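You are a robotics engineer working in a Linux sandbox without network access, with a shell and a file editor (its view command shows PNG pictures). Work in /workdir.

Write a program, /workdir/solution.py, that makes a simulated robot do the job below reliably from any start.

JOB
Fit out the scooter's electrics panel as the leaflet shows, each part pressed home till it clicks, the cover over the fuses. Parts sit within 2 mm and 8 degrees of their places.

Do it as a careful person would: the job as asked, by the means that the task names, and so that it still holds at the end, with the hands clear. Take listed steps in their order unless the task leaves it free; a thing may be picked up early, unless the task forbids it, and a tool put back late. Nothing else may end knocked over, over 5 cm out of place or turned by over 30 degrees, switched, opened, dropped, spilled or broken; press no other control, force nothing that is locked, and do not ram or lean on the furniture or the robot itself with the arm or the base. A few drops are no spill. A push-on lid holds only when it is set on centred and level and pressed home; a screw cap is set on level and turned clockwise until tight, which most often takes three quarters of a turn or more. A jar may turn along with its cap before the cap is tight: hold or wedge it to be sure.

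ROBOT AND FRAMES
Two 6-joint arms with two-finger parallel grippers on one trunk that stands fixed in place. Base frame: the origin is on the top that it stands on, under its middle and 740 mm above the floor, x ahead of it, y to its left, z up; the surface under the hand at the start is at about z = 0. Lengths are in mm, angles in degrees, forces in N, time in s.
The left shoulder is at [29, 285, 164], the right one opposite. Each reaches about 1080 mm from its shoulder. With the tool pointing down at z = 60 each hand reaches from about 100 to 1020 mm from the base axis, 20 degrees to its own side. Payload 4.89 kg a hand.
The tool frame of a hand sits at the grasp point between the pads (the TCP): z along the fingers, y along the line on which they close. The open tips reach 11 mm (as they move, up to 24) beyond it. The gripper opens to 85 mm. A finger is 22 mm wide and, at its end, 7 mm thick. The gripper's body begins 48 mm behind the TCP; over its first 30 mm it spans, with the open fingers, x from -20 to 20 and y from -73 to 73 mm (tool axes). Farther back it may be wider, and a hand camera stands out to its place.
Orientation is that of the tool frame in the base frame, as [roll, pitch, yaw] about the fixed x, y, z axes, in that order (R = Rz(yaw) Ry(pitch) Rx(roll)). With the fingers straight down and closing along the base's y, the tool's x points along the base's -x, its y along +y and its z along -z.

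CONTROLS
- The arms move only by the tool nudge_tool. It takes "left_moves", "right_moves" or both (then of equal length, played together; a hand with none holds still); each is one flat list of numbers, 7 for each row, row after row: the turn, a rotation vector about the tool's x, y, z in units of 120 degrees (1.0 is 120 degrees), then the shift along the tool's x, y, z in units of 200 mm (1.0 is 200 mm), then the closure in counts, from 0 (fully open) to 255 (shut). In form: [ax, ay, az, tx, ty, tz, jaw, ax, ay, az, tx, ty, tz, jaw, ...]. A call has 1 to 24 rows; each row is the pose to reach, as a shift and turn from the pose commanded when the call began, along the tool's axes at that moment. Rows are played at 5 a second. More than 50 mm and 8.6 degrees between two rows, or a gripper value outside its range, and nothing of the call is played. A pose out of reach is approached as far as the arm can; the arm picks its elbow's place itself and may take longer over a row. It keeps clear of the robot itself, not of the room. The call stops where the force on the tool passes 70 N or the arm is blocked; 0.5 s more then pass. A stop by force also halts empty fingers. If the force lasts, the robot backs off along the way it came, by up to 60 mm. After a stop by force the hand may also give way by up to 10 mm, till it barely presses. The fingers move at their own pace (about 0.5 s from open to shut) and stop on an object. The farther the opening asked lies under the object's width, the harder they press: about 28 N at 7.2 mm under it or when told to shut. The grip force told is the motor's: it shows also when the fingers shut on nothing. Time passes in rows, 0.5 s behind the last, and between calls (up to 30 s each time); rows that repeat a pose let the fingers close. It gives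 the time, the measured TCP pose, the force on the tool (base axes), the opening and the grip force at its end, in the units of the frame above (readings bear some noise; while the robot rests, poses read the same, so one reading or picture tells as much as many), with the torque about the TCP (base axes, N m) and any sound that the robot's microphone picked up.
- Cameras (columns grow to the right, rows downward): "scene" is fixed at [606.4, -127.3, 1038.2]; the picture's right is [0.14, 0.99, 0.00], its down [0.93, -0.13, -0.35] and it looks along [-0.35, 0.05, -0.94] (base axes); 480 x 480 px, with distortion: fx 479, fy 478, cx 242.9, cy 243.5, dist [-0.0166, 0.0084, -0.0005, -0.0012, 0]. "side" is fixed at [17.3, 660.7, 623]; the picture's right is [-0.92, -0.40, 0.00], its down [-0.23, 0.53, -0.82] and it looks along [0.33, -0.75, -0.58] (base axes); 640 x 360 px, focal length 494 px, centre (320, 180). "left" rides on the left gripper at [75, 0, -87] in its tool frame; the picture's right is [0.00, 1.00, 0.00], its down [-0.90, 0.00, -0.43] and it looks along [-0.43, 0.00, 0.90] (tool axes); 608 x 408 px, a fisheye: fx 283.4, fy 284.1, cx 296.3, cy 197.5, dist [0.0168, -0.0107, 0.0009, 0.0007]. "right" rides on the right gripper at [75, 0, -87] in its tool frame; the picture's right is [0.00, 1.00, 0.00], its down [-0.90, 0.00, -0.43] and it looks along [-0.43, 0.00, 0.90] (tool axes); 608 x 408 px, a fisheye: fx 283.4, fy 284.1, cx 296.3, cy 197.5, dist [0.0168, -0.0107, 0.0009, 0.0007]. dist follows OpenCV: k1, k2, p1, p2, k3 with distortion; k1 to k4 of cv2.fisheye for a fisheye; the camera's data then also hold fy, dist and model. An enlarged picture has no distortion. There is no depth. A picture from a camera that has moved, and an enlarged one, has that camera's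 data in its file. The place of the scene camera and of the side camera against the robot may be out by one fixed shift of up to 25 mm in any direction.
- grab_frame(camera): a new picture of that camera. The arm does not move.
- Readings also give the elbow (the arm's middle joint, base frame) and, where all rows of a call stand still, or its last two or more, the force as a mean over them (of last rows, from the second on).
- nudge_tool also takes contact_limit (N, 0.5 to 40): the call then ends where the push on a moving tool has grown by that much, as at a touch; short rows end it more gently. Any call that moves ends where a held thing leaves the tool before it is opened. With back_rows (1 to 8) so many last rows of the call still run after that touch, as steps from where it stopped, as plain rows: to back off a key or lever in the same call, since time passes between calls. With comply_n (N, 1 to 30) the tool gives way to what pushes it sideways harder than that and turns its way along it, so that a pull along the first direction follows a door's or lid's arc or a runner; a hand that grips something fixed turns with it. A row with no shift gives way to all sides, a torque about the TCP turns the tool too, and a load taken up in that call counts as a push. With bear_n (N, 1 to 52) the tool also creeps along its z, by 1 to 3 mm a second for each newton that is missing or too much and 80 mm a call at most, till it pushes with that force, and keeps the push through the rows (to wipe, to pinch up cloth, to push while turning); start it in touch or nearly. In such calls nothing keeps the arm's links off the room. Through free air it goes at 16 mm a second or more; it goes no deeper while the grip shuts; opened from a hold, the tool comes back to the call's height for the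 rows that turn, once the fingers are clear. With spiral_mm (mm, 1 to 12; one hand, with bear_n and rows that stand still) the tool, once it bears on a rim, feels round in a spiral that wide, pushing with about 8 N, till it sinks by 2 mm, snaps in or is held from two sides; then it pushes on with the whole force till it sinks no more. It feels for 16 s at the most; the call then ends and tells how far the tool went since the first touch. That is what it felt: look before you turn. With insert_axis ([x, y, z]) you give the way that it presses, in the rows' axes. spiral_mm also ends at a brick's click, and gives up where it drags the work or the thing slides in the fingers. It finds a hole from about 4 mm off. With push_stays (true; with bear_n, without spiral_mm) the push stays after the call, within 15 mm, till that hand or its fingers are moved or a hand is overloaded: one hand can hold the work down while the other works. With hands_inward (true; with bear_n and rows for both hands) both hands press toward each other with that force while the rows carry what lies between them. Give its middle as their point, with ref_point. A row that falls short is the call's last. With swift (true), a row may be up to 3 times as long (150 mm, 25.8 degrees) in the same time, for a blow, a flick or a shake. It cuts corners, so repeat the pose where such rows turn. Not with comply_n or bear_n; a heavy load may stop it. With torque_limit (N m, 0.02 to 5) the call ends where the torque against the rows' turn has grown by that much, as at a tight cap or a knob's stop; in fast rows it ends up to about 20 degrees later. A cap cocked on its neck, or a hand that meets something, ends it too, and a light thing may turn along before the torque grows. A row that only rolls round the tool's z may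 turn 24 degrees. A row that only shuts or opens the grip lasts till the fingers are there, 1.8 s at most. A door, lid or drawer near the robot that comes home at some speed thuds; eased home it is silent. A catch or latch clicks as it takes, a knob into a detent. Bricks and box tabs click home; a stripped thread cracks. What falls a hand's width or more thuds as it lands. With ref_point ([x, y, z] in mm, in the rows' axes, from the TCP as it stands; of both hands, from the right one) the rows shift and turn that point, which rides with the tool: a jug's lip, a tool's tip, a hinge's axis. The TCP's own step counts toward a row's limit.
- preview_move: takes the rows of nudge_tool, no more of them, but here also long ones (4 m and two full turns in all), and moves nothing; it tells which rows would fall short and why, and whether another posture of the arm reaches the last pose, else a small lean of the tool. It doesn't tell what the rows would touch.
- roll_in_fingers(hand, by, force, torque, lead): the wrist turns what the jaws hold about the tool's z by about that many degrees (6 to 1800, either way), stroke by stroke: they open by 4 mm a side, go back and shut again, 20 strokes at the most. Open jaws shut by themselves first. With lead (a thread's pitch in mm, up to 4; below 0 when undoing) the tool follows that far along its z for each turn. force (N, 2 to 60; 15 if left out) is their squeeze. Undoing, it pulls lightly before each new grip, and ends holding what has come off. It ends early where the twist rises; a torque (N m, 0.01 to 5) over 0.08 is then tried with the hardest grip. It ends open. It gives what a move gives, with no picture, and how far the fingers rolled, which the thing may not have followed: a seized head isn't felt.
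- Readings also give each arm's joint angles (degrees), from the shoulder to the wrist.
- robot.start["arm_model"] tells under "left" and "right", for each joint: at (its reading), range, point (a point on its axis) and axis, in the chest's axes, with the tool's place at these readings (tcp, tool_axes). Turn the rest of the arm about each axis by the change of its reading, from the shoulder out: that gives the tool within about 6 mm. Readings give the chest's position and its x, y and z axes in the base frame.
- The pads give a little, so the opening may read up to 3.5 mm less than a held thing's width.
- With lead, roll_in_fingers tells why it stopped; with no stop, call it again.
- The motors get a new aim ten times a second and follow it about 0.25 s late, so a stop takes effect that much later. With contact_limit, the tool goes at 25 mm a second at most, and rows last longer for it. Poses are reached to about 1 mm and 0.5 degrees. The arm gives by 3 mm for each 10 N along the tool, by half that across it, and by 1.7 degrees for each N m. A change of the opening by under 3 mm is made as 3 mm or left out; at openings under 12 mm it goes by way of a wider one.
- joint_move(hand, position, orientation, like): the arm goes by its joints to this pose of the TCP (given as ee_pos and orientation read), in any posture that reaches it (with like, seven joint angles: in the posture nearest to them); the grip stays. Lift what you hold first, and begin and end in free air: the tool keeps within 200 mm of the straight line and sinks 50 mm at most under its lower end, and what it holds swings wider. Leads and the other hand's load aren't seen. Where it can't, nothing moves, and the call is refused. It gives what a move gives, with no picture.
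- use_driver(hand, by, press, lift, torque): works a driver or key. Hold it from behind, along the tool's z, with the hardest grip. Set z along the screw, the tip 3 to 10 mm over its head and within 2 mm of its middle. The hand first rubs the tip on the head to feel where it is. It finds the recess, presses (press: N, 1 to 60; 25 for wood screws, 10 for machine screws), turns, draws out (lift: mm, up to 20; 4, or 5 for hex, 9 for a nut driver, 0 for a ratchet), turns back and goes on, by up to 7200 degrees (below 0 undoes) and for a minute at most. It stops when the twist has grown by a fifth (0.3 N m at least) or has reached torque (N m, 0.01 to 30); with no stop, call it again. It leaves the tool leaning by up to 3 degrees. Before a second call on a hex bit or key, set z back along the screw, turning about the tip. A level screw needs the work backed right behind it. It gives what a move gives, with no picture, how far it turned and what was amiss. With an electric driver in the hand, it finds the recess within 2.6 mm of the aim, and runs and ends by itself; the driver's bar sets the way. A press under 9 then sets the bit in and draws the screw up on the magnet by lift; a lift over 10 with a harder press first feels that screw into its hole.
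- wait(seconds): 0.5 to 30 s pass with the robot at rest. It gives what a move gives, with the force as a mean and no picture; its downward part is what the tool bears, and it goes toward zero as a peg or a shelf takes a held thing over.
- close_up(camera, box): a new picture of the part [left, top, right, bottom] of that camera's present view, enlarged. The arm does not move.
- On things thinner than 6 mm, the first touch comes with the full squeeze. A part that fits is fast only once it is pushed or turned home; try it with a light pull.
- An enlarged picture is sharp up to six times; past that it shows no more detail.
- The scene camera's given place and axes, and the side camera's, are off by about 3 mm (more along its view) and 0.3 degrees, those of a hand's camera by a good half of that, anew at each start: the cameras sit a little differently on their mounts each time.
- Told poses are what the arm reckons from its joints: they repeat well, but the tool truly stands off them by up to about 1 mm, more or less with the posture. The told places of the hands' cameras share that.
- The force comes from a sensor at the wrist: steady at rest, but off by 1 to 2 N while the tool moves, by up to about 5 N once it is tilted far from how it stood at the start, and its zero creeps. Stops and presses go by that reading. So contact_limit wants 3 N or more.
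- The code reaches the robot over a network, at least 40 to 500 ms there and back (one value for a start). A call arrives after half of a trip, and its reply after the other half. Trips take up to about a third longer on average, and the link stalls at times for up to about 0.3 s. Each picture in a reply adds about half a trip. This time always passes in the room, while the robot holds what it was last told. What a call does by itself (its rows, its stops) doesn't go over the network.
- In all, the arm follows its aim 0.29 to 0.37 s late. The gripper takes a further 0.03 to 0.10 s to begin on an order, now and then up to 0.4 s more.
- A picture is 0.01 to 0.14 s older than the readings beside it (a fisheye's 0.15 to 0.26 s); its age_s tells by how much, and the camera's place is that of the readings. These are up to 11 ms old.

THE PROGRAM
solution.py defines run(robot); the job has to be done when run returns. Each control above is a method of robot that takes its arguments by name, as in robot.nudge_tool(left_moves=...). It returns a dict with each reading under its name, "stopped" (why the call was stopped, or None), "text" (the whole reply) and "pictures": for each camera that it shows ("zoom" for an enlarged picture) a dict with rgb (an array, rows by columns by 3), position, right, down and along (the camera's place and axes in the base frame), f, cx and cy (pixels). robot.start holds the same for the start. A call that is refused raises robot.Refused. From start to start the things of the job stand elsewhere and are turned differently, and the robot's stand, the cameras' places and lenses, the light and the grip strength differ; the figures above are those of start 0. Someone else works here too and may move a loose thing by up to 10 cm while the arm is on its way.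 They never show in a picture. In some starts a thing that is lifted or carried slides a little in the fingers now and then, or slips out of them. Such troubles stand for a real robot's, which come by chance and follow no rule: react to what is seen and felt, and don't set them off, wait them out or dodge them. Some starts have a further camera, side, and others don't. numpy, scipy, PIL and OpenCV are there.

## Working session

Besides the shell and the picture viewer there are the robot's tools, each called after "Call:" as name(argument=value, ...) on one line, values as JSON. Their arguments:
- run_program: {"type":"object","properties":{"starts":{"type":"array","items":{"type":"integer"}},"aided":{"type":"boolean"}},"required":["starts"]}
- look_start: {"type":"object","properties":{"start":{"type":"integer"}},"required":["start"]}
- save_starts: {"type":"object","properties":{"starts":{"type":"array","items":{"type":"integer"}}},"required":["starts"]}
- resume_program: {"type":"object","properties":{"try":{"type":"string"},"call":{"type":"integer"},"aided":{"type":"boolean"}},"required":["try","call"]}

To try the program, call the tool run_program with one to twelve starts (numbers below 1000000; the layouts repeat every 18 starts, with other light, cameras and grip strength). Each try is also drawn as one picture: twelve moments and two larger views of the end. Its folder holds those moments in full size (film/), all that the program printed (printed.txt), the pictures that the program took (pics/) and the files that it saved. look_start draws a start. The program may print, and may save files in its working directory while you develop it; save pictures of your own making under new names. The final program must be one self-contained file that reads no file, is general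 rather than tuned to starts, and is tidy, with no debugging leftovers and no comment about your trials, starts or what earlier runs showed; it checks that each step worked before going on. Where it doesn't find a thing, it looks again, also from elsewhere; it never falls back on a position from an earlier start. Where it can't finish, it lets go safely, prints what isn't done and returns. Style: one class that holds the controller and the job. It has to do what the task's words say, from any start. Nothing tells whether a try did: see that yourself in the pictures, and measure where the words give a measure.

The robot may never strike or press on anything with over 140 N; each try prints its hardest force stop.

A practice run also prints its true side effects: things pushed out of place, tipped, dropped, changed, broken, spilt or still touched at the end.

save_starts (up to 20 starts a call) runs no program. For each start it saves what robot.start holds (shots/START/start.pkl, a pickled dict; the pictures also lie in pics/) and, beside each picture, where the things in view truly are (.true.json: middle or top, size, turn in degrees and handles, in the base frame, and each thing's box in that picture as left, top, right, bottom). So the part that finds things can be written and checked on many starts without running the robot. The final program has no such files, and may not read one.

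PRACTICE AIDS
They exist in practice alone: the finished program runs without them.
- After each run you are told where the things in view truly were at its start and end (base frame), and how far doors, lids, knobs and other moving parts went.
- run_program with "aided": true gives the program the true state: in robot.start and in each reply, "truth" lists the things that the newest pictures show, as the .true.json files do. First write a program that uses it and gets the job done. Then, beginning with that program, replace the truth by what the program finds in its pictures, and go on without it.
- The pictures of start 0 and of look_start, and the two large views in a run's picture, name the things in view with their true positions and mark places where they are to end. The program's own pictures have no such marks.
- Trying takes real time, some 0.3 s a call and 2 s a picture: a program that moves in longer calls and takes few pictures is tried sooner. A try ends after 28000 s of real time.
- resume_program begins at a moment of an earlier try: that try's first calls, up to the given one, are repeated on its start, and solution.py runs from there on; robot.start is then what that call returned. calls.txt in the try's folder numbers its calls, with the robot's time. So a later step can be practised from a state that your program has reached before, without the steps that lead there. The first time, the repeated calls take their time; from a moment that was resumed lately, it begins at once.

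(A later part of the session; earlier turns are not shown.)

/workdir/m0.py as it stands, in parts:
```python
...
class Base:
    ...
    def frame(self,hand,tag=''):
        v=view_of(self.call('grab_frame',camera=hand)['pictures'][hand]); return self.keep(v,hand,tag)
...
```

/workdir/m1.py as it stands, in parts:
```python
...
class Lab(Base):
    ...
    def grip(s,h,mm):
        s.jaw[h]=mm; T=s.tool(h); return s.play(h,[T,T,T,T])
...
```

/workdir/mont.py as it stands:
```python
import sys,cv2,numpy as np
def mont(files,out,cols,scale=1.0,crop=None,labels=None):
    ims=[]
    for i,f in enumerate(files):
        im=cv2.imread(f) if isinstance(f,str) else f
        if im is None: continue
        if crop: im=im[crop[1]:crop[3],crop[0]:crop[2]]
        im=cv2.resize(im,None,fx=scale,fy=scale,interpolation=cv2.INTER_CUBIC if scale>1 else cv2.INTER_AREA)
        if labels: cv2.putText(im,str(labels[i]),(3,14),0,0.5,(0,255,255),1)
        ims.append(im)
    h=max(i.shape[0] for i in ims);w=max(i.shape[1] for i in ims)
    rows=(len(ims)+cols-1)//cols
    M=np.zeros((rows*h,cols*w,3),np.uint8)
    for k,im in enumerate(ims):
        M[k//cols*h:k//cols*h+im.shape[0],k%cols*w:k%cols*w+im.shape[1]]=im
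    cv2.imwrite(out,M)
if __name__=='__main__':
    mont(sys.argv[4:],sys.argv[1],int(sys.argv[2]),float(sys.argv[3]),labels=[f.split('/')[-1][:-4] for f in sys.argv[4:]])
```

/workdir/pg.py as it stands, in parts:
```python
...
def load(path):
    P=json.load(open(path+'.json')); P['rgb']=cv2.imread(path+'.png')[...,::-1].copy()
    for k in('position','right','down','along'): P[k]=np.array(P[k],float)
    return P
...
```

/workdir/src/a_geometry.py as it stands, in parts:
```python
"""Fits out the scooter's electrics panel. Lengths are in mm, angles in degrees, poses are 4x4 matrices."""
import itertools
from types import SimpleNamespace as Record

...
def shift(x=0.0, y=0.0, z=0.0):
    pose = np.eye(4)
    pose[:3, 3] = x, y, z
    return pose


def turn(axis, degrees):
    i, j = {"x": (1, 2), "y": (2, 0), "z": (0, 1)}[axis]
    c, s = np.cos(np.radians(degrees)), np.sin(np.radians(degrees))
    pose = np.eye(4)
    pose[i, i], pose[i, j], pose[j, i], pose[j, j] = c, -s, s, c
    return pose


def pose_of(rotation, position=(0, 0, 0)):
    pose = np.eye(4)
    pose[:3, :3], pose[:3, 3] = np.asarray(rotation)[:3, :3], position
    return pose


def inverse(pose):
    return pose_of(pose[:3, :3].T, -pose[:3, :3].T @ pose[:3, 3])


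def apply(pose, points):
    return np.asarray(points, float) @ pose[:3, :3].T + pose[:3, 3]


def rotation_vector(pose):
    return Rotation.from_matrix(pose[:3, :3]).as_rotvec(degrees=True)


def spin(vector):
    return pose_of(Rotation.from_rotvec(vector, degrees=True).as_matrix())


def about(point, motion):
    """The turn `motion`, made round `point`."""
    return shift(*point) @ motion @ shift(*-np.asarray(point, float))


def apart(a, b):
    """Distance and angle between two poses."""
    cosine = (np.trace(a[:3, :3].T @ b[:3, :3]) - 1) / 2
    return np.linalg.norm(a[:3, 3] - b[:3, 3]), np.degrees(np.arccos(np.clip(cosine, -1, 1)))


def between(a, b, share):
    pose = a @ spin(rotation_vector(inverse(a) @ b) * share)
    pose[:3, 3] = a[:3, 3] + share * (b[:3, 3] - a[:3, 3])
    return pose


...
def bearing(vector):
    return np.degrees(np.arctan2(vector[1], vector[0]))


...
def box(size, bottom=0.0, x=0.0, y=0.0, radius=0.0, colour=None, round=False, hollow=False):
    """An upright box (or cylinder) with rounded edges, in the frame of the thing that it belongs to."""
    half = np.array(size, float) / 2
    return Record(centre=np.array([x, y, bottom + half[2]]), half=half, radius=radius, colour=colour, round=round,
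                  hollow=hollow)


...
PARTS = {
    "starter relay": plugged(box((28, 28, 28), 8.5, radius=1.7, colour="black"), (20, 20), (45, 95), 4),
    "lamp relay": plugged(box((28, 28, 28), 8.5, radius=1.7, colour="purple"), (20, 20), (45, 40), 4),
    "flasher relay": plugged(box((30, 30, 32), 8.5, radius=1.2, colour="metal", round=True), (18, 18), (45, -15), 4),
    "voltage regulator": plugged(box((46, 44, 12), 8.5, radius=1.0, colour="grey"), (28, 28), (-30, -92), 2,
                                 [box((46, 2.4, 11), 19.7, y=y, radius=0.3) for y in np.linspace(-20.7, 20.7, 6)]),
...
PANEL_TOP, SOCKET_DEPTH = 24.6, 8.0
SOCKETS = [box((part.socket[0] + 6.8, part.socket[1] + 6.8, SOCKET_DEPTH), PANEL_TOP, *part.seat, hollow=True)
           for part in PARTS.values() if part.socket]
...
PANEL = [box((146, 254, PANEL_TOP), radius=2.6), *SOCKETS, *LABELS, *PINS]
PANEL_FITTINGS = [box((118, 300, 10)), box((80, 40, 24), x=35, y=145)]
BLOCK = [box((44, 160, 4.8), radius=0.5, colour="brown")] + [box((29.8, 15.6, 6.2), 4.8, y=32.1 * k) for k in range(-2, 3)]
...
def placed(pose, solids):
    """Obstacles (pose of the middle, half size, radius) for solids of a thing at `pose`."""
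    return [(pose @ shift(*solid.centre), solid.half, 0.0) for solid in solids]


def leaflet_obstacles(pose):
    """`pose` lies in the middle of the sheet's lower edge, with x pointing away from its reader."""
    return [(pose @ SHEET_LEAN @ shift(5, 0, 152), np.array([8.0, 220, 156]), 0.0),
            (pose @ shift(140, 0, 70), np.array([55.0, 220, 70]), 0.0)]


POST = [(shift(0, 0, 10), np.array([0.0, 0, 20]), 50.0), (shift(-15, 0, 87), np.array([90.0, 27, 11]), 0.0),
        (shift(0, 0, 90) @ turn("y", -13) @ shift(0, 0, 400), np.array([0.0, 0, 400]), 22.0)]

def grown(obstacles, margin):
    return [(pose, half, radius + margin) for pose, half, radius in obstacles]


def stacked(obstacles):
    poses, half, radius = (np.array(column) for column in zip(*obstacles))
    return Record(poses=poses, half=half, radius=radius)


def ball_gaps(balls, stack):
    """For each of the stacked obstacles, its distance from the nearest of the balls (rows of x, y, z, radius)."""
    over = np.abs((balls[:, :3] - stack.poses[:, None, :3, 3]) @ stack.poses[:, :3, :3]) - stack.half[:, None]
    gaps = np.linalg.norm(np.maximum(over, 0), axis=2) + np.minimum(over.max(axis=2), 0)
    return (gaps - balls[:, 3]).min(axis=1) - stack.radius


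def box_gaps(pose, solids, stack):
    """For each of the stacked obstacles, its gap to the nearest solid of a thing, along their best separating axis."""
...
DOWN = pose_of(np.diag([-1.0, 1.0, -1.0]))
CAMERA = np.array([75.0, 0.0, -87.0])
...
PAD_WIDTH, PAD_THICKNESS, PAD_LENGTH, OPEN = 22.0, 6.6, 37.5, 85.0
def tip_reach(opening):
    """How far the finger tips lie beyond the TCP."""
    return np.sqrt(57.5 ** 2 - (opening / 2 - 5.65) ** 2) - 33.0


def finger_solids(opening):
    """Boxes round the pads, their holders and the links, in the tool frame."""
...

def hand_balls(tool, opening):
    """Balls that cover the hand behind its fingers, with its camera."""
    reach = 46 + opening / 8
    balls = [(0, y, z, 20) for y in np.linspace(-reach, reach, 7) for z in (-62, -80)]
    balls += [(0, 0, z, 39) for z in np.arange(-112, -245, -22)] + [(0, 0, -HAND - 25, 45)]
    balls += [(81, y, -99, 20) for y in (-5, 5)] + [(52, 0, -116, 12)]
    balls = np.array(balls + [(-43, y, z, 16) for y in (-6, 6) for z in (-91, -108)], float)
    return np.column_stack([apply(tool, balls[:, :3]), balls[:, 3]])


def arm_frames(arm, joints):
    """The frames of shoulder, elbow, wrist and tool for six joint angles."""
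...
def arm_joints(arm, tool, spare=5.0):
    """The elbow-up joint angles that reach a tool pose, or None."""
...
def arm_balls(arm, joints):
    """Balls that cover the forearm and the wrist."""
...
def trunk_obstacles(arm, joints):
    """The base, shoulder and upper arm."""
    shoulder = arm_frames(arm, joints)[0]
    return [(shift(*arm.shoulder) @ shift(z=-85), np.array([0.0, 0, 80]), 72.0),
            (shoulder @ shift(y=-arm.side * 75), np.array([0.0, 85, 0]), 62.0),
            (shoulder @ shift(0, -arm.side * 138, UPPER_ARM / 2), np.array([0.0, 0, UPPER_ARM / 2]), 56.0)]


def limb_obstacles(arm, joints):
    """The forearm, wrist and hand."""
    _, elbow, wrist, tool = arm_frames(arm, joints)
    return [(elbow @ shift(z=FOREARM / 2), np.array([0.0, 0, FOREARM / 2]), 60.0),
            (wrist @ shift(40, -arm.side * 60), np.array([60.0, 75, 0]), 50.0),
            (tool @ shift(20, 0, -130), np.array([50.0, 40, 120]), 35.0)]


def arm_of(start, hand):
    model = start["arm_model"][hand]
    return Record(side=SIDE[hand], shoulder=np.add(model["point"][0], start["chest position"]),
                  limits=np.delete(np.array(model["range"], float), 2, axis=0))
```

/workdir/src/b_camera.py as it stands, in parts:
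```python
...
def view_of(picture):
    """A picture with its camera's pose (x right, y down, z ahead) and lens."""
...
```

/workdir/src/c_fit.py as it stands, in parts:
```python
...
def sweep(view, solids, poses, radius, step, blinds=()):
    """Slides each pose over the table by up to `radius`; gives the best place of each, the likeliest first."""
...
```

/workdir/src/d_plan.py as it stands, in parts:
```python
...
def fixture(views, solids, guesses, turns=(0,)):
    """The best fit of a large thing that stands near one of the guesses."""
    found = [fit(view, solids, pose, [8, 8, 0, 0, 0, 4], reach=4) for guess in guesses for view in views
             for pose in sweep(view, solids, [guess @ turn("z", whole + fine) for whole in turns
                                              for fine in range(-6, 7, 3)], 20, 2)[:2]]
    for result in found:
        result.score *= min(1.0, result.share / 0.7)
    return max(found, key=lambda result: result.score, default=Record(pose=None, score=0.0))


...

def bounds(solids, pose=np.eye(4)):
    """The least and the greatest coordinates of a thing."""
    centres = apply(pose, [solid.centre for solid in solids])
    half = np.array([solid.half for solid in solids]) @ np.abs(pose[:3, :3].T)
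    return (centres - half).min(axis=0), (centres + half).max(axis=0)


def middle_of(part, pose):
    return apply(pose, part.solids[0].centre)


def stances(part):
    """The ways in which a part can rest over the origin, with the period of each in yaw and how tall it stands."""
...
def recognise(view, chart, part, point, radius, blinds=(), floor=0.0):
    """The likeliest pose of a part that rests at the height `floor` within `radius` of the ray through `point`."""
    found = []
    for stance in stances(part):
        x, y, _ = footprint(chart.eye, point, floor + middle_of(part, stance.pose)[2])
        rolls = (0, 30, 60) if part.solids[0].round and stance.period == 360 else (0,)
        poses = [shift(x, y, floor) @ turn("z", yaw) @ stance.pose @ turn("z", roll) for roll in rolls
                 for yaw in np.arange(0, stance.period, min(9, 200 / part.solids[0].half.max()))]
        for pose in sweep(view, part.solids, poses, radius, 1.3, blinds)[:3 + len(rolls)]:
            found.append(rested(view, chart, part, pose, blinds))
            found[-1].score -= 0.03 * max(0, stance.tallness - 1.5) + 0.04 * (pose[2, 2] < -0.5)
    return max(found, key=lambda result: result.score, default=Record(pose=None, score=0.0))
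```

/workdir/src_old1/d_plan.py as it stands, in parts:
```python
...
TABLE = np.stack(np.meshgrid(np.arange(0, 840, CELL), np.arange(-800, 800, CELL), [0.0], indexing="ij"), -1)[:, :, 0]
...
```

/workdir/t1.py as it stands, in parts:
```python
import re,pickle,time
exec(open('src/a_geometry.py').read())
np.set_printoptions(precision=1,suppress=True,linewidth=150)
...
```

```bash
cd /workdir; python - <<'E'
p='src/a_geometry.py'; s=open(p).read()
s=s.replace('''    """For each of the stacked obstacles, its distance from the nearest of the balls (rows of x, y, z, radius)."""''','''    """The distance of each of the stacked obstacles from each of the balls (rows of x, y, z, radius)."""''')
s=s.replace("return (gaps - balls[:, 3]).min(axis=1) - stack.radius","return gaps - balls[:, 3] - stack.radius[:, None]")
s=s.replace('''def hand_balls(tool, opening):''','''@functools.cache
def finger_sweep(width, slack):
    """The room that the fingers take from a hold on `width` till they are `slack` wider."""
    return finger_solids(width) + finger_solids(width + slack)


def hand_balls(tool, opening):''')
s=s.replace("import itertools\n","import functools\nimport itertools\n")
open(p,'w').write(s)
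E
cat > src/e_grasp.py <<'E'


# ---------------------------------------------------------------- ways to grip


@functools.cache
def grasps_of(name):
    """The ways to grip a part: the tool's pose in the part's frame, the width between the pads, and a cost."""
    part = PARTS[name]
    body, (bottom, top) = part.solids[0], bounds(part.solids)
    low, thin = body.centre - body.half, part.kind == "fuse"
    corners, inset = np.array(list(itertools.product(*zip(low, top)))), 0.7 if thin else 2.0
    pad = np.float32([(-11, 0), (11, 0), (11, -PAD_LENGTH), (-11, -PAD_LENGTH)])
    grasps = []
    for closing, angle in itertools.product(range(3), range(0, 360, 15)):
        width, y = (top - bottom)[closing], np.eye(3)[closing]
        z = apply(spin(y * angle), np.eye(3)[closing - 1])
        x = np.cross(y, z)
        # The tips go past the middle, but stop short of the faces on which the part may rest.
        tip, overhang = (low + top) / 2 + 12 * z, PAD_WIDTH / 2 * np.abs(x)
        tip = np.where(z < -0.45, np.maximum(tip, low + inset + overhang - [0, 0, 1.2 * thin]), tip)
        tip = np.where(z > 0.45, np.minimum(tip, top - inset - overhang), tip)
        tip[closing] = (bottom + top)[closing] / 2
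        aside = max(8.0, 0.7 * body.half @ np.abs(x))
        for along, back in ((0, 0), (aside, 0), (-aside, 0), (0, 9)):
            tips = pose_of(np.array([x, y, z]).T, tip + along * x - back * z)
            face = cv2.convexHull(np.float32(apply(inverse(tips), corners)[:, ::2]))
            area = cv2.intersectConvexConvex(face, pad)[0]
            if width < 62 and area > (14 if thin else 130) and face[..., 1].min() > -46:
                cost = 1.2 * max(0, 1 - area / (50 if thin else 400)) + abs(along) / 8 + 0.8 * (closing == 2)
                grasps += [Record(pose=tips @ turn("z", flip) @ shift(z=-tip_reach(width)), width=width, cost=cost)
                           for flip in (0, 180)]
    return sorted(grasps, key=lambda grasp: grasp.cost)


def ways_of(part):
    """The turns that leave a part's shape as it is."""
    return [turn("z", 360 * k / part.ways) for k in range(part.ways)]


def seats_of(part):
    return [shift(*part.seat, PANEL_TOP) @ way for way in ways_of(part)]


def levelled(part, pose):
    """The frame in which a part is gripped: for a can on its side, the one with its y axis up."""
    if part.solids[0].round and abs(pose[2, 2]) < 0.5:
        return pose @ turn("z", bearing(pose[2]) - 90)
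    return pose


def camera_pose(eye, yaw, tilt):
    """The tool's pose that puts its camera at `eye`."""
    return shift(*eye) @ turn("z", yaw) @ turn("y", tilt) @ DOWN @ shift(*-CAMERA)


def joint_path(arm, start, end):
    """(joints, tool pose) at steps that are short enough for one row each."""
    count = 1
    while True:
        steps = [(joints, arm_frames(arm, joints)[3]) for joints in np.linspace(start, end, count + 1)]
        worst = max(np.max(np.divide(apart(a[1], b[1]), ROW)) for a, b in zip(steps, steps[1:]))
        if worst <= 1:
            return steps[1:]
        count = max(count + 1, int(count * worst))


ROW = (44.0, 7.4)
HOVER, SEAT_HOVER = 45.0, 32.0
REGRIP_COST = 5.0
PARK = {hand: shift(310, side * 300, 470) @ DOWN for hand, side in SIDE.items()}
STATIONS = [(hand, camera_pose((360, SIDE[hand] * y, 420), -90 * SIDE[hand], tilt))
            for hand, y, tilt in (("left", 340, 26), ("left", 130, 10), ("right", 130, 10), ("right", 340, 26))]
E
cat > src/f_job.py <<'E'


class Setback(Exception):
    """A step has not worked."""


class PanelJob:
    """The controller and the job."""

    def __init__(self, robot):
        self.robot, self.now = robot, dict(robot.start)
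        self.arms = {hand: arm_of(robot.start, hand) for hand in SIDE}
        self.lenses = {hand: view_of(robot.start["pictures"][hand]) for hand in SIDE}
        self.jaws = dict.fromkeys(SIDE, OPEN)
        self.mounts = {hand: np.zeros(3) for hand in SIDE}
        self.table_tones, self.eyes = {}, []
        self.panel, self.block, self.edges = None, None, None
        self.tall_things = [(shift(500, 0, 130), np.array([420.0, 900, 130]), 0.0)]
        self.loose, self.fitted, self.hold = {}, {}, None

    # ------------------------------------------------------------ moving

    def call(self, control, **arguments):
        try:
            reply = getattr(self.robot, control)(**arguments)
        except self.robot.Refused as refusal:
            raise Setback(f"{control} was refused: {refusal}") from None
        self.now.update(reply)
        return reply

    def tool(self, hand):
        rotation = Rotation.from_euler("xyz", self.now[hand + "_orientation"], degrees=True)
        return pose_of(rotation.as_matrix(), self.now[hand + "_ee_pos"])

    def joints(self, hand):
        return np.delete(np.array(self.now[hand + "_joint angles"], float), 2)

    def lift_force(self, hand):
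        return self.now[hand + "_wrist_force"][2]

    def play(self, hand, poses, **options):
        """One call's rows. A part that has left the fingers meanwhile is given up as lost."""
        back, counts = inverse(self.tool(hand)), np.clip((OPEN - self.jaws[hand]) * 3.0, 0, 255)
        rows = [(*rotation_vector(back @ pose) / 120, *(back @ pose)[:3, 3] / 200, counts) for pose in poses]
        reply = self.call("nudge_tool", **{hand + "_moves": np.ravel(rows).tolist()}, **options)
        if self.hold and self.hold.hand == hand and self.now[hand + "_opening"] < 0.6 * self.hold.width - 1:
            self.hold = None
            raise Setback("it has left the fingers")
        return reply

    def follow(self, hand, poses, **options):
        goal, poses = poses[-1], [*poses, poses[-1]]
        while poses:
            here = self.tool(hand)
            rows = list(itertools.takewhile(lambda pose: apart(here, pose)[1] < 150, poses[:24]))
            reply, poses = self.play(hand, rows, **options), poses[len(rows):]
            if reply["stopped"]:
                raise Setback(f"the {hand} arm was stopped: {reply['stopped']}")
            if np.greater(apart(self.tool(hand), rows[-1]), (12, 6)).any():
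                raise Setback(f"the {hand} arm fell short")

    def glide(self, hand, goal, **options):
        """Moves the tool in a straight line."""
        here = self.tool(hand)
        count = int(np.max(np.divide(apart(here, goal), ROW))) + 1
        self.follow(hand, [between(here, goal, (k + 1) / count) for k in range(count)], **options)

    def settle(self, hand, goal, **options):
        """Moves the tool in a straight line and takes out what error remains."""
        self.glide(hand, goal, **options)
        for _ in range(2):
            if np.greater(apart(self.tool(hand), goal), (0.3, 0.3)).any():
                self.glide(hand, goal)

    def rise(self, hand, height):
        self.glide(hand, shift(z=height) @ self.tool(hand))

    def set_jaws(self, hand, opening):
        self.jaws[hand] = opening
        self.play(hand, [self.tool(hand)] * 3)

    def travel(self, hand, goal):
        """Takes a hand to a pose on a clear way, with the other hand parked."""
        other = "left" if hand == "right" else "right"
        if goal is not PARK[hand] and apart(self.tool(other), PARK[other])[0] > 20:
            self.travel(other, PARK[other])
        self.follow(hand, self.route(hand, goal))

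    # ------------------------------------------------------------ planning

    def flat_things(self, without=None):
        """Obstacles for the panel, the block and the parts."""
        if self.panel is None:
            return []
        things = grown(placed(self.panel, PANEL[:1] + PANEL_FITTINGS), 1.0) + placed(self.panel, SOCKETS)
        if self.block is not None:
            things += grown(placed(self.block, BLOCK), 1.5)
        for name, pose in self.whereabouts().items():
            if name != without:
                things += grown(placed(pose, hull_of(PARTS[name])), 0.5 if name in self.fitted else 1.2)
        return things

    def whereabouts(self):
        return {**{name: found.pose for name, found in self.loose.items()},
                **{name: self.panel @ seat for name, seat in self.fitted.items()}}

    def room(self, hand, without=None, idle_parked=True):
        """What a hand has to keep clear of."""
        other = "left" if hand == "right" else "right"
        arm = self.arms[other]
        joints = arm_joints(arm, PARK[other]) if idle_parked else self.joints(other)
        things = [(shift(400, 0, -50), np.array([1000.0, 1000, 50]), 0.2), *self.flat_things(without),
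                  *grown(self.tall_things + POST, 8), *grown(trunk_obstacles(arm, joints) + limb_obstacles(arm, joints), 20)]
        if self.edges:
            ahead, left, right = np.add(self.edges, 510)
            things += [(pose, np.array([500.0, 500, 500]), 0.0) for pose in
                       (shift(ahead, 0, 400), shift(400, left, 400), shift(400, -right, 400))]
        return stacked(things)

    def gaps(self, hand, joints, tool, fingers, room):
        """The gaps to the obstacles from the fingers, and from the hand and the arm."""
        arm, hand_body = self.arms[hand], hand_balls(tool, 2 * fingers[-3].centre[1])
        own = stacked(grown(trunk_obstacles(arm, joints), 33))
        wide = [ball_gaps(np.vstack([hand_body, arm_balls(arm, joints)]), room).min(axis=1),
                ball_gaps(hand_body, own).min(axis=1), box_gaps(tool, fingers, own)]
        return box_gaps(tool, fingers, room), np.concatenate(wide)

    def crowding(self, hand, tool, fingers, room):
        """The cost of a tool pose; endless where it is out of reach or meets something."""
        joints = arm_joints(self.arms[hand], tool, spare=7.0)
        if joints is None:
            return np.inf
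        fine, wide = self.gaps(hand, joints, tool, fingers, room)
        if min(fine.min(), wide.min()) < 0:
            return np.inf
        return (np.maximum(1 - fine[1:] / 4, 0) ** 2).sum() + 2 * np.maximum(1 - wide.min() / 20, 0) ** 2

    def access(self, hand, tool, width, room):
        """The cost of bringing the fingers straight down to a pose and away, and how much wider they may open."""
        if tool[2, 2] > -0.45 or box_gaps(tool, finger_sweep(width, 0), first_of(room))[0] < 0:
            return np.inf, 0
        best = np.inf, 0
        for slack, extra in ((13, 0.0), (7, 0.6)):
            cost = extra + 0.7 * (np.degrees(np.arccos(min(1.0, -tool[2, 2]))) / 60) ** 2
            for height, weight in ((0, 1.0), (20, 0.3), (HOVER + 5, 0.3)):
                if cost < best[0]:
                    cost += weight * self.crowding(hand, shift(z=height) @ tool, finger_sweep(width, slack), room)
            best = min(best, (cost, slack))
        return best

    def pick_cost(self, name, hand, grasp, pose, room):
        """The cost of taking a part that lies at `pose`, in view of the hand's camera, and the jaws' slack."""
        tool = levelled(PARTS[name], pose) @ grasp.pose
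        cost, slack = self.access(hand, tool, grasp.width, room)
        if cost < np.inf:
            eye, middle = apply(shift(z=HOVER) @ tool, CAMERA), middle_of(PARTS[name], pose)
            sight = np.column_stack([np.linspace(middle + [0, 0, 3], eye, 30), np.zeros(30)])
            cost += 3.0 * (ball_gaps(sight, room).min() < -1)
        return cost + grasp.cost, slack

    def seat_for(self, name, hand, held, width, room):
        """The cost, place and slack of the best way to seat a part that has the pose `held` in the tool's frame."""
        options = [(self.access(hand, shift(z=2) @ self.panel @ seat @ inverse(held), width, room), seat)
                   for seat in seats_of(PARTS[name])]
        (cost, slack), seat = min(options, key=lambda option: option[0])
        return Record(cost=cost, pose=seat, slack=slack)

    def picks(self, name, room):
        """Every way to take a part from where it lies, the cheapest first."""
        pose, options = self.loose[name].pose, []
        for hand, grasp in itertools.product(SIDE, grasps_of(name)):
            cost, slack = self.pick_cost(name, hand, grasp, pose, room)
            if cost < np.inf:
                cost += 0.8 * max(0, -SIDE[hand] * pose[1, 3]) / 200
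                held = inverse(levelled(PARTS[name], pose) @ grasp.pose) @ pose
                options.append(Record(hand=hand, grasp=grasp, slack=slack, held=held, cost=cost))
        return sorted(options, key=lambda option: option.cost)

    def free_spots(self, name, near, room):
        """Some open places on the table, not far from a point."""
        points = np.array([(x, y, 30, 0) for x in range(200, 600, 25) for y in range(-450, 451, 25)], float)
        space = ball_gaps(points, room)[1:].min(axis=0) - np.linalg.norm(PARTS[name].solids[0].half[:2])
        merit = np.where(space > 22, np.minimum(space, 70) - 0.08 * np.linalg.norm(points[:, :2] - near[:2], axis=1), -np.inf)
        spots = []
        while len(spots) < 7 and merit.max() > -np.inf:
            spots.append(points[merit.argmax(), :2])
            merit[np.linalg.norm(points[:, :2] - spots[-1], axis=1) < 70] = -np.inf
        return spots

    def good_rests(self, name, near, room):
        """(cost, pose) of places on the table from which a part could be taken straight to its seat."""
        part, rests = PARTS[name], []
        seatable = [(hand, grasp, self.seat_for(name, hand, inverse(grasp.pose), grasp.width, room).cost)
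                    for hand in SIDE for grasp in grasps_of(name) if grasp.pose[2, 2] < -0.45 and grasp.cost < 1]
        seatable = [option for option in seatable if option[2] < REGRIP_COST]
        for stance in stances(part):
            if stance.tallness > 2.1:
                continue
            usable = [option for option in seatable
                      if box_gaps(stance.pose @ option[1].pose, finger_sweep(option[1].width, 0), first_of(room))[0] >= 0]
            usable = sorted(usable, key=lambda option: option[1].cost + option[2])[:6]
            for spot, yaw in itertools.product(self.free_spots(name, near, room), range(0, 360, 30)):
                pose = shift(*spot) @ turn("z", yaw) @ stance.pose
                cost = min((self.pick_cost(name, hand, grasp, pose, room)[0] + seating for hand, grasp, seating in usable),
                           default=np.inf)
                rests.append((cost + max(0, stance.tallness - 1) + np.linalg.norm(spot - near[:2]) / 400, pose))
        return sorted((rest for rest in rests if rest[0] < np.inf), key=lambda rest: rest[0])

    def rest_for(self, name, hand, held, width, rests, room):
        """The cost, pose and slack of the best way to lay a held part down for a new grip."""
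        part, best = PARTS[name], Record(cost=np.inf)
        level = turn("z", -bearing(held[1])) if part.solids[0].round else np.eye(4)
        for (outlook, rest), way in itertools.product(rests[:120], ways_of(part)):
            if outlook < best.cost:
                cost, slack = self.access(hand, shift(z=0.5) @ rest @ way @ level @ inverse(held), width, room)
                if cost + outlook < best.cost:
                    best = Record(cost=cost + outlook, pose=rest @ way @ level, slack=slack)
        return best

    def choose_pick(self, name):
        """The best way to take a part: one that seats it at once, or else one that lays it down better."""
        room = self.room(hand="left", without=name), self.room(hand="right", without=name)
        raise NotImplementedError
E
python - <<'E'
print(1)
E
```

```text
1
```

```bash
cd /workdir; python - <<'E'
p='src/a_geometry.py'; s=open(p).read()
s=s.replace('''def leaflet_obstacles(pose):''','''def hull_of(part):
    """A part's body with its fins, and its plug or blades."""
    body, (_, top) = part.solids[0], bounds(part.solids)
    bottom = body.centre[2] - body.half[2]
    return [box((*2 * body.half[:2], top[2] - bottom), bottom), *part.solids[1:3 if part.kind == "fuse" else 2]]


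def leaflet_obstacles(pose):''')
s=s.replace('''def grown(obstacles, margin):''','''def bounds(solids, pose=np.eye(4)):
    """The least and the greatest coordinates of a thing."""
    centres = apply(pose, [solid.centre for solid in solids])
    half = np.array([solid.half for solid in solids]) @ np.abs(pose[:3, :3].T)
    return (centres - half).min(axis=0), (centres + half).max(axis=0)


def grown(obstacles, margin):''')
s=s.replace('''POST = [(shift(0, 0, 10)''','''TABLE = [(shift(400, 0, -50), np.array([1000.0, 1000, 50]), 0.2)]
POST = [(shift(0, 0, 10)''')
open(p,'w').write(s)
p='src/d_plan.py'; s=open(p).read()
old=s[s.index('def bounds('):s.index('def middle_of(')]
s=s.replace(old,'')
s=s.replace('''sweep(view, solids, [guess @ turn("z", whole + fine) for whole in turns
                                              for fine in range(-6, 7, 3)], 20, 2)[:2]]''','''sweep(view, solids, [about(guess[:3, 3], turn("z", whole + fine)) @ guess for whole in turns
                                              for fine in range(-6, 7, 3)], 20, 2)[:2]]''')
s=s.replace("sweep(view, part.solids, poses, radius, 1.3, blinds)","sweep(view, part.solids, poses, radius, max(1.3, radius / 12), blinds)")
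open(p,'w').write(s)
p='src/e_grasp.py'; s=open(p).read()
s=s[:s.index('ROW = (44.0')].rstrip()+'\n'
s=s.replace('''# ---------------------------------------------------------------- ways to grip

''','''# ---------------------------------------------------------------- ways to grip, to look and to move

ROW = (44.0, 7.4)
HOVER, SEAT_HOVER = 45.0, 32.0
REGRIP_COST = 4.0
OTHER = {"left": "right", "right": "left"}
PARK = {hand: shift(310, side * 300, 470) @ DOWN for hand, side in SIDE.items()}

''')
s=s.replace('''def joint_path(''','''STATIONS = [(hand, camera_pose((360, side * y, 420), -90 * side, tilt))
            for hand, side in SIDE.items() for y, tilt in ((340, 26), (130, 10))]


def joint_path(''')
open(p,'w').write(s)
E
cat > src/f_job.py <<'E'


class Setback(Exception):
    """A step has not worked."""


class PanelJob:
    """The controller and the job."""

    def __init__(self, robot):
        self.robot, self.now = robot, dict(robot.start)
        self.arms = {hand: arm_of(robot.start, hand) for hand in SIDE}
        self.lenses = {hand: view_of(robot.start["pictures"][hand]) for hand in SIDE}
        self.jaws = dict.fromkeys(SIDE, OPEN)
        self.mounts = {hand: np.zeros(3) for hand in SIDE}
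        self.table_tones, self.eyes, self.leads = {}, [], {}
        self.panel = self.block = self.edges = self.hold = None
        self.tall_things = [(shift(500, 0, 130), np.array([380.0, 900, 130]), 0.0)]
        self.loose, self.fitted = {}, {}

    # ------------------------------------------------------------ moving

    def call(self, control, **arguments):
        try:
            reply = getattr(self.robot, control)(**arguments)
        except self.robot.Refused as refusal:
            raise Setback(f"{control} was refused: {refusal}") from None
        self.now.update(reply)
        return reply

    def tool(self, hand):
        rotation = Rotation.from_euler("xyz", self.now[hand + "_orientation"], degrees=True)
        return pose_of(rotation.as_matrix(), self.now[hand + "_ee_pos"])

    def joints(self, hand):
        return np.delete(np.array(self.now[hand + "_joint angles"], float), 2)

    def opening(self, hand):
        return float(np.clip(self.now[hand + "_opening"], 0, OPEN))

    def upward_force(self, hand):
        return self.now[hand + "_wrist_force"][2]

    def play(self, hand, poses, **options):
        """One call's rows. A part that has left the fingers meanwhile is given up as lost."""
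        back, counts = inverse(self.tool(hand)), np.clip((85.7 - self.jaws[hand]) / 0.3387, 0, 255)
        rows = [(*rotation_vector(back @ pose) / 120, *(back @ pose)[:3, 3] / 200, counts) for pose in poses]
        reply = self.call("nudge_tool", **{hand + "_moves": np.ravel(rows).tolist()}, **options)
        if self.hold and self.hold.hand == hand and self.opening(hand) < 0.6 * self.hold.width - 1:
            self.leads[self.hold.name], self.hold = self.tool(hand)[:3, 3] * [1, 1, 0], None
            raise Setback("it has left the fingers")
        return reply

    def follow(self, hand, poses, **options):
        poses = [*poses, poses[-1]]
        while poses:
            here = self.tool(hand)
            rows = list(itertools.takewhile(lambda pose: apart(here, pose)[1] < 150, poses[:24]))
            stopped, poses = self.play(hand, rows, **options)["stopped"], poses[len(rows):]
            if np.greater(apart(self.tool(hand), rows[-1]), (2.5 if stopped else 12, 6)).any():
                raise Setback(f"the {hand} arm did not get through: {stopped or 'it fell short'}")

    def glide(self, hand, goal, **options):
        """Moves the tool in a straight line."""
        here = self.tool(hand)
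        count = int(np.max(np.divide(apart(here, goal), ROW))) + 1
        self.follow(hand, [between(here, goal, (k + 1) / count) for k in range(count)], **options)

    def settle(self, hand, goal, **options):
        """Moves the tool in a straight line and takes out what error remains."""
        self.glide(hand, goal, **options)
        for _ in range(2):
            if not self.now["stopped"] and np.greater(apart(self.tool(hand), goal), (0.35, 0.3)).any():
                self.glide(hand, goal, **options)

    def rise(self, hand, height):
        self.glide(hand, shift(z=height) @ self.tool(hand))

    def set_jaws(self, hand, opening):
        self.jaws[hand] = opening
        self.play(hand, [self.tool(hand)] * 3)

    def travel(self, hand, goal):
        """Takes a hand to a pose on a clear way, with the other hand parked."""
        other = OTHER[hand]
        if apart(self.tool(other), PARK[other])[0] > 20:
            self.follow(other, self.route(other, PARK[other]))
        if np.greater(apart(self.tool(hand), goal), (2, 1)).any():
            self.follow(hand, self.route(hand, goal))

    # ------------------------------------------------------------ keeping clear

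    def whereabouts(self):
        return {**{name: found.pose for name, found in self.loose.items()},
                **{name: self.panel @ seat for name, seat in self.fitted.items()}}

    def flat_things(self, without=None):
        """Obstacles for the panel, the fuse block and the parts."""
        if self.panel is None:
            return []
        things = grown(placed(self.panel, PANEL[:1] + PANEL_FITTINGS), 1.0) + placed(self.panel, SOCKETS)
        if self.block is not None:
            things += grown(placed(self.block, BLOCK), 1.5)
        for name, pose in self.whereabouts().items():
            if name != without:
                things += grown(placed(pose, hull_of(PARTS[name])), 0.5 if name in self.fitted else 1.2)
        return things

    def room(self, without=None, parked=True):
        """For each hand, what it has to keep clear of; the table comes first."""
        things = TABLE + self.flat_things(without) + grown(self.tall_things + POST, 8)
        if self.edges:
            ahead, left, right = np.add(self.edges, 500)
            things += [(pose, np.full(3, 500.0), 0.0)
                       for pose in (shift(ahead, 0, 400), shift(400, left, 400), shift(400, -right, 400))]
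        room = {}
        for hand, arm in self.arms.items():
            joints = arm_joints(arm, PARK[hand]) if parked else self.joints(hand)
            room[OTHER[hand]] = stacked(things + grown(trunk_obstacles(arm, joints) + limb_obstacles(arm, joints), 25))
        return room

    def gaps(self, hand, joints, tool, fingers, room):
        """The gaps to each obstacle from the fingers, and from the hand and the arm."""
        arm, hand_body = self.arms[hand], hand_balls(tool, 2 * fingers[-3].centre[1])
        own = stacked(grown(trunk_obstacles(arm, joints), 33))
        wide = [ball_gaps(np.vstack([hand_body, arm_balls(arm, joints)]), room[hand]).min(axis=1),
                ball_gaps(hand_body, own).min(axis=1), box_gaps(tool, fingers, own)]
        return box_gaps(tool, fingers, room[hand]), np.concatenate(wide)

    def crowding(self, hand, tool, fingers, room):
        """The cost of a tool pose; endless where it is out of reach or meets something."""
        joints = arm_joints(self.arms[hand], tool, spare=7.0)
        if joints is None:
            return np.inf
        fine, wide = self.gaps(hand, joints, tool, fingers, room)
        if min(fine.min(), wide.min()) < 0:
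            return np.inf
        return (np.maximum(1 - fine[1:] / 4, 0) ** 2).sum() + 1.5 * max(1 - wide.min() / 15, 0) ** 2

    def route(self, hand, goal):
        """The tool poses on the lowest way to a goal that keeps the hand and what it holds clear."""
        arm, start, fingers = self.arms[hand], self.tool(hand), finger_solids(max(self.opening(hand), self.jaws[hand]))
        hold = self.hold if self.hold and self.hold.hand == hand else None
        room = self.room(parked=False)

        def margins(joints, tool):
            carried = [box_gaps(tool @ hold.pose, hull_of(PARTS[hold.name]), room[hand])] if hold else []
            return np.concatenate([*self.gaps(hand, joints, tool, fingers, room), *carried])

        first, last = self.joints(hand), arm_joints(arm, goal, spare=1.0)
        if last is None:
            raise Setback("a pose is out of reach")
        needed = np.minimum(np.minimum(margins(first, start), margins(last, goal)) - 1.5, 14)
        for via, height in itertools.product(([], [PARK[hand]], [shift(330, 60 * arm.side, 400) @ DOWN]),
                                             (0, 110, 150, 200, 270, 350, 430)):
            lifted = [[shift(z=height - end[2, 3]) @ end] if height > end[2, 3] + 5 else [] for end in (start, goal)]
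            stops = [first, *(arm_joints(arm, pose, spare=1.0) for pose in lifted[0] + via + lifted[1]), last]
            if all(stop is not None for stop in stops):
                legs = [joint_path(arm, a, b) for a, b in zip(stops, stops[1:])]
                if all((margins(*step) >= needed).all() for leg in legs for step in leg):
                    return [tool for leg in legs for _, tool in leg + leg[-1:]][:-2] + [goal]
        raise Setback("there is no clear way")

    # ------------------------------------------------------------ planning grips

    def access(self, hand, tool, width, room):
        """The cost of bringing the fingers straight down to a pose and away, and how much wider they may open."""
        if tool[2, 2] > -0.45 or not above_table(tool, width):
            return np.inf, 0
        best = np.inf, 0
        for slack, extra in ((13, 0.0), (7, 0.6)):
            cost = extra + 0.7 * (np.degrees(np.arccos(min(1.0, -tool[2, 2]))) / 60) ** 2
            for height, weight in ((0, 1.0), (20, 0.3), (HOVER + 5, 0.3)):
                if cost < best[0]:
                    cost += weight * self.crowding(hand, shift(z=height) @ tool, finger_sweep(width, slack), room)
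            best = min(best, (cost, slack))
        return best

    def pick_option(self, name, hand, grasp, pose, room):
        """What it costs to take a part that lies at `pose` in one way; it should be in view of the hand's camera."""
        tool = levelled(PARTS[name], pose) @ grasp.pose
        cost, slack = self.access(hand, tool, grasp.width, room)
        if cost < np.inf:
            eye, middle = apply(shift(z=HOVER) @ tool, CAMERA), middle_of(PARTS[name], pose)
            sight = np.column_stack([np.linspace(middle, eye, 30), np.zeros(30)])
            cost += 3.0 * (ball_gaps(sight, room[hand]).min() < -1) + max(0, -SIDE[hand] * pose[1, 3]) / 250
        return Record(hand=hand, grasp=grasp, tool=tool, held=inverse(tool) @ pose, slack=slack, cost=cost + grasp.cost)

    def seat_option(self, name, hand, held, width, room):
        """The best way to seat a part that has the pose `held` in the tool's frame."""
        options = [(self.access(hand, shift(z=2) @ self.panel @ seat @ inverse(held), width, room), seat)
                   for seat in seats_of(PARTS[name])]
        (cost, slack), seat = min(options, key=lambda option: option[0])
        return Record(pose=seat, slack=slack, cost=cost)

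    def free_spots(self, name, near, room):
        """Some open places on the table, not far from a point."""
        points = np.array([(x, y, 25, 0) for x in range(200, 600, 25) for y in range(-450, 451, 25)], float)
        space = np.min([ball_gaps(points, stack)[1:].min(axis=0) for stack in room.values()], axis=0)
        space -= np.linalg.norm(PARTS[name].solids[0].half[:2])
        merit = np.minimum(space, 70) - 0.08 * np.linalg.norm(points[:, :2] - near[:2], axis=1)
        merit[space < 22], spots = -np.inf, []
        while len(spots) < 7 and merit.max() > -np.inf:
            spots.append(points[merit.argmax(), :2])
            merit[np.linalg.norm(points[:, :2] - spots[-1], axis=1) < 70] = -np.inf
        return spots

    def good_rests(self, name, near, room):
        """(cost, pose) of places on the table from which a part could be taken straight to its seat, the best first."""
        seatable = [(self.seat_option(name, hand, inverse(grasp.pose), grasp.width, room).cost, hand, grasp)
                    for hand in SIDE for grasp in grasps_of(name) if grasp.pose[2, 2] < -0.45 and grasp.cost < 1]
        seatable.sort(key=lambda option: option[0] + option[2].cost)
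        spots, rests = self.free_spots(name, near, room), []
        for stance in (stance for stance in stances(PARTS[name]) if stance.tallness < 2.1):
            usable = [(cost, hand, grasp) for cost, hand, grasp in seatable
                      if cost < np.inf and above_table(stance.pose @ grasp.pose, grasp.width)][:6]
            for spot, yaw in itertools.product(spots, range(0, 360, 30)):
                pose = shift(*spot) @ turn("z", yaw) @ stance.pose
                cost = min((cost + self.pick_option(name, hand, grasp, pose, room).cost for cost, hand, grasp in usable),
                           default=np.inf)
                rests.append((cost + max(0, stance.tallness - 1) + np.linalg.norm(spot - near[:2]) / 400, pose))
        return sorted((rest for rest in rests if rest[0] < np.inf), key=lambda rest: rest[0])

    def rest_option(self, name, hand, held, width, rests, room):
        """The best way to lay a held part down for a new grip."""
        part, best = PARTS[name], Record(cost=np.inf)
        level = turn("z", -bearing(held[1])) if part.solids[0].round else np.eye(4)
        for (outlook, rest), way in itertools.product(rests, ways_of(part)):
            if outlook < best.cost:
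                cost, slack = self.access(hand, shift(z=0.5) @ rest @ way @ level @ inverse(held), width, room)
                if cost + outlook < best.cost:
                    best = Record(pose=rest @ way @ level, slack=slack, cost=cost + outlook)
        return best

    def plan_pick(self, name):
        """The best way to take a part: one that seats it at once, or else one that lays it down better."""
        pose, room = self.loose[name].pose, self.room(name)
        options = [self.pick_option(name, hand, grasp, pose, room) for hand in SIDE for grasp in grasps_of(name)]
        options = sorted((option for option in options if option.cost < np.inf), key=lambda option: option.cost)
        best, least = None, np.inf
        for option in options:
            if option.cost < least:
                cost = option.cost + self.seat_option(name, option.hand, option.held, option.grasp.width, room).cost
                if cost < least:
                    best, least, option.direct = option, cost, True
        if options and least > options[0].cost + REGRIP_COST:
            rests = self.good_rests(name, pose[:3, 3], room)
            for option in options[:30]:
                if rests and option.cost + rests[0][0] + REGRIP_COST / 2 < least:
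                    rest = self.rest_option(name, option.hand, option.held, option.grasp.width, rests, room)
                    if option.cost + rest.cost + REGRIP_COST / 2 < least:
                        best, least, option.direct = option, option.cost + rest.cost + REGRIP_COST / 2, False
        if best:
            best.total = least
        return best
E
python - <<'E'
p='/workdir/src/e_grasp.py'; s=open(p).read()
s=s.replace('''def ways_of(part):''','''def above_table(tool, width):
    """Tells whether the pads stay above the table when they shut on `width`."""
    tips = itertools.product((-PAD_WIDTH / 2, PAD_WIDTH / 2), (-width / 2, width / 2), [tip_reach(width)])
    return apply(tool, list(tips))[:, 2].min() > 0.2


def ways_of(part):''')
open(p,'w').write(s)
E
sed -i 's/\[a-e\]_/[a-f]_/' dev.py
cat > t15.py <<'E'
from dev import *
PO={**pickle.load(open('poses_0.pkl','rb')),**pickle.load(open('poses_9.pkl','rb'))}
ORDER=list(PARTS); ORDER[6:11]=ORDER[10:5:-1]
def job_of(k):
    st=pickle.load(open('shots/%d/start.pkl'%k,'rb')); J=PanelJob(Record(start=st)); P=PO[k]
    J.panel=P['panel']; J.block=P['block']; J.tall_things=leaflet_obstacles(P['leaflet']); J.edges=[J.panel[0,3]+418,J.panel[1,3]+655,645-J.panel[1,3]]
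    J.loose={n:Record(pose=P[n],score=1) for n in PARTS}; return J
def tilt(T): return np.degrees(np.arccos(min(1,-T[2,2])))
if __name__=='__main__':
  for k in map(int,sys.argv[1:]):
    J=job_of(k); out=[]; t0=time.time()
    for n in ORDER:
        p=J.plan_pick(n); s=n[:4] if n!='fuse cover' else 'cov'
        if p is None: out.append(s+' NONE')
        else: out.append('%s %s%s%d%s %.1f'%(s,p.hand[0],'' if p.direct else '*',round(tilt(p.tool)),'^v'[int(p.tool[2,0]<-.01)],p.total))
        del J.loose[n]; J.fitted[n]=seats_of(PARTS[n])[0]
    print(k,'%.0fs'%(time.time()-t0),'|'.join(out),flush=True)
E
export OMP_NUM_THREADS=1; (python t15.py 0 1 2 3 4 5 6 7 8 > o1.txt 2>&1 &  python t15.py 9 10 11 12 13 14 15 16 17 > o2.txt 2>&1; wait); cat o1.txt o2.txt
```

```text
0 5s star l30^ 1.8|lamp r30v 0.9|flas l45^ 0.8|volt r0^ 0.0|igni r0^ 0.0|diod r30^ 2.3|gree r60^ 3.8|yell l*15v 7.0|blue r*15v 5.2|red  r60^ 2.4|oran r*0^ 4.2|cov l0^ 0.1
1 7s star l45^ 0.8|lamp r30^ 2.4|flas r30v 1.8|volt r0^ 0.0|igni r0^ 0.0|diod r30v 2.2|gree r*0^ 4.3|yell r*0^ 4.5|blue r*30^ 6.4|red  r*0^ 4.4|oran r*0^ 3.8|cov l0^ 0.1
2 7s star l30v 0.9|lamp l45^ 0.8|flas l62^ 1.1|volt r0^ 0.0|igni l0^ 0.0|diod l30^ 1.7|gree l*15v 5.1|yell r*0^ 4.6|blue l*15^ 5.5|red  r*0^ 4.9|oran r*0^ 4.6|cov l0^ 0.1
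3 12s star NONE|lamp NONE|flas NONE|volt r0^ 0.0|igni r0^ 0.0|diod l*30v 6.5|gree l*0^ 4.3|yell r60^ 2.4|blue NONE|red  l*0^ 5.5|oran NONE|cov l0^ 0.1
4 8s star l30^ 0.9|lamp l45^ 1.3|flas l45^ 0.8|volt r0^ 0.0|igni r0^ 0.0|diod l*15^ 4.8|gree r*30v 6.9|yell r*0^ 4.7|blue r*0^ 4.5|red  l60^ 3.3|oran l*15^ 6.4|cov l0^ 0.1
5 13s star NONE|lamp NONE|flas l45^ 0.8|volt r0^ 0.0|igni r0^ 0.0|diod l*0^ 4.2|gree l*0^ 5.0|yell r*30^ 6.7|blue r*0^ 4.5|red  l*15^ 5.8|oran r*0^ 3.8|cov l0^ 0.1
6 7s star l45^ 0.8|lamp l45^ 0.8|flas r28v 3.5|volt r0^ 0.0|igni r0^ 0.0|diod l30^ 2.7|gree r*15^ 5.6|yell r*0^ 4.4|blue r*0^ 4.6|red  l*0^ 5.1|oran r*0^ 3.7|cov l0^ 0.1
7 9s star l45^ 0.8|lamp l30v 0.9|flas NONE|volt r0^ 0.0|igni r0^ 0.0|diod l*15v 5.1|gree r60^ 2.3|yell r60^ 2.4|blue r60^ 3.7|red  r*0^ 4.5|oran r*0^ 3.8|cov l0^ 0.1
8 11s star NONE|lamp r30v 1.4|flas NONE|volt r0^ 0.0|igni r0^ 0.0|diod l30v 2.4|gree r*30^ 6.7|yell r*0^ 4.7|blue r*0^ 5.0|red  r*0^ 4.4|oran r*0^ 3.8|cov l0^ 0.1
9 10s star NONE|lamp NONE|flas NONE|volt l0^ 0.0|igni r0^ 0.0|diod l*0^ 4.8|gree r*15v 5.0|yell r60^ 2.4|blue r60^ 2.4|red  r60^ 2.5|oran r*0^ 3.8|cov l0^ 0.1
10 8s star l45^ 0.8|lamp l30v 0.9|flas r32v 0.9|volt r0^ 0.0|igni r0^ 0.0|diod l*60^ 6.3|gree l*0^ 4.5|yell r60^ 3.4|blue r*0^ 4.4|red  r*0^ 4.5|oran r*15^ 5.0|cov l0^ 0.1
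11 10s star l45^ 0.8|lamp NONE|flas NONE|volt r15^ 0.1|igni l15^ 0.1|diod l*0^ 5.3|gree r60^ 3.1|yell r*0^ 4.5|blue r60^ 3.1|red  l*0^ 5.2|oran r*15v 4.5|cov l0^ 0.1
12 6s star l45^ 0.8|lamp l45^ 1.2|flas r46^ 0.8|volt r0^ 0.0|igni r0^ 0.0|diod l60^ 1.7|gree r60^ 3.3|yell l*0^ 4.7|blue l*0^ 4.9|red  l*0^ 4.4|oran r60^ 3.0|cov l0^ 0.1
13 7s star l45^ 0.8|lamp NONE|flas l30^ 1.3|volt r15v 0.1|igni r0^ 0.0|diod l30v 2.4|gree r60^ 2.3|yell r*15v 5.9|blue r60^ 2.7|red  r*0^ 4.9|oran r*15v 4.9|cov l0^ 0.1
14 10s star l45^ 1.0|lamp NONE|flas l47v 4.8|volt r0^ 0.0|igni r30v 0.6|diod l*45v 6.2|gree r60^ 2.3|yell l60^ 2.9|blue r*0^ 5.0|red  r*0^ 4.4|oran r*0^ 3.8|cov l0^ 0.1
15 7s star l60^ 0.9|lamp l45^ 0.8|flas l45^ 0.8|volt r0^ 0.0|igni r0^ 0.0|diod r30v 1.9|gree r*0^ 4.4|yell r*0^ 4.7|blue r*0^ 4.6|red  r*0^ 4.4|oran r*15^ 5.0|cov l0^ 0.1
16 6s star l45^ 0.8|lamp l45^ 0.8|flas l45^ 0.8|volt l0^ 0.0|igni l15^ 0.1|diod l30v 2.6|gree r*0^ 4.4|yell r60^ 2.4|blue r*0^ 4.5|red  r*0^ 4.8|oran r*0^ 4.2|cov l15^ 1.3
17 6s star r45^ 0.8|lamp l30v 1.0|flas r30v 2.0|volt r30v 0.4|igni r0^ 0.0|diod l60^ 2.0|gree r*30v 6.4|yell r*0^ 4.5|blue r*0^ 4.5|red  r*0^ 4.6|oran r60^ 1.7|cov l30^ 0.9
```

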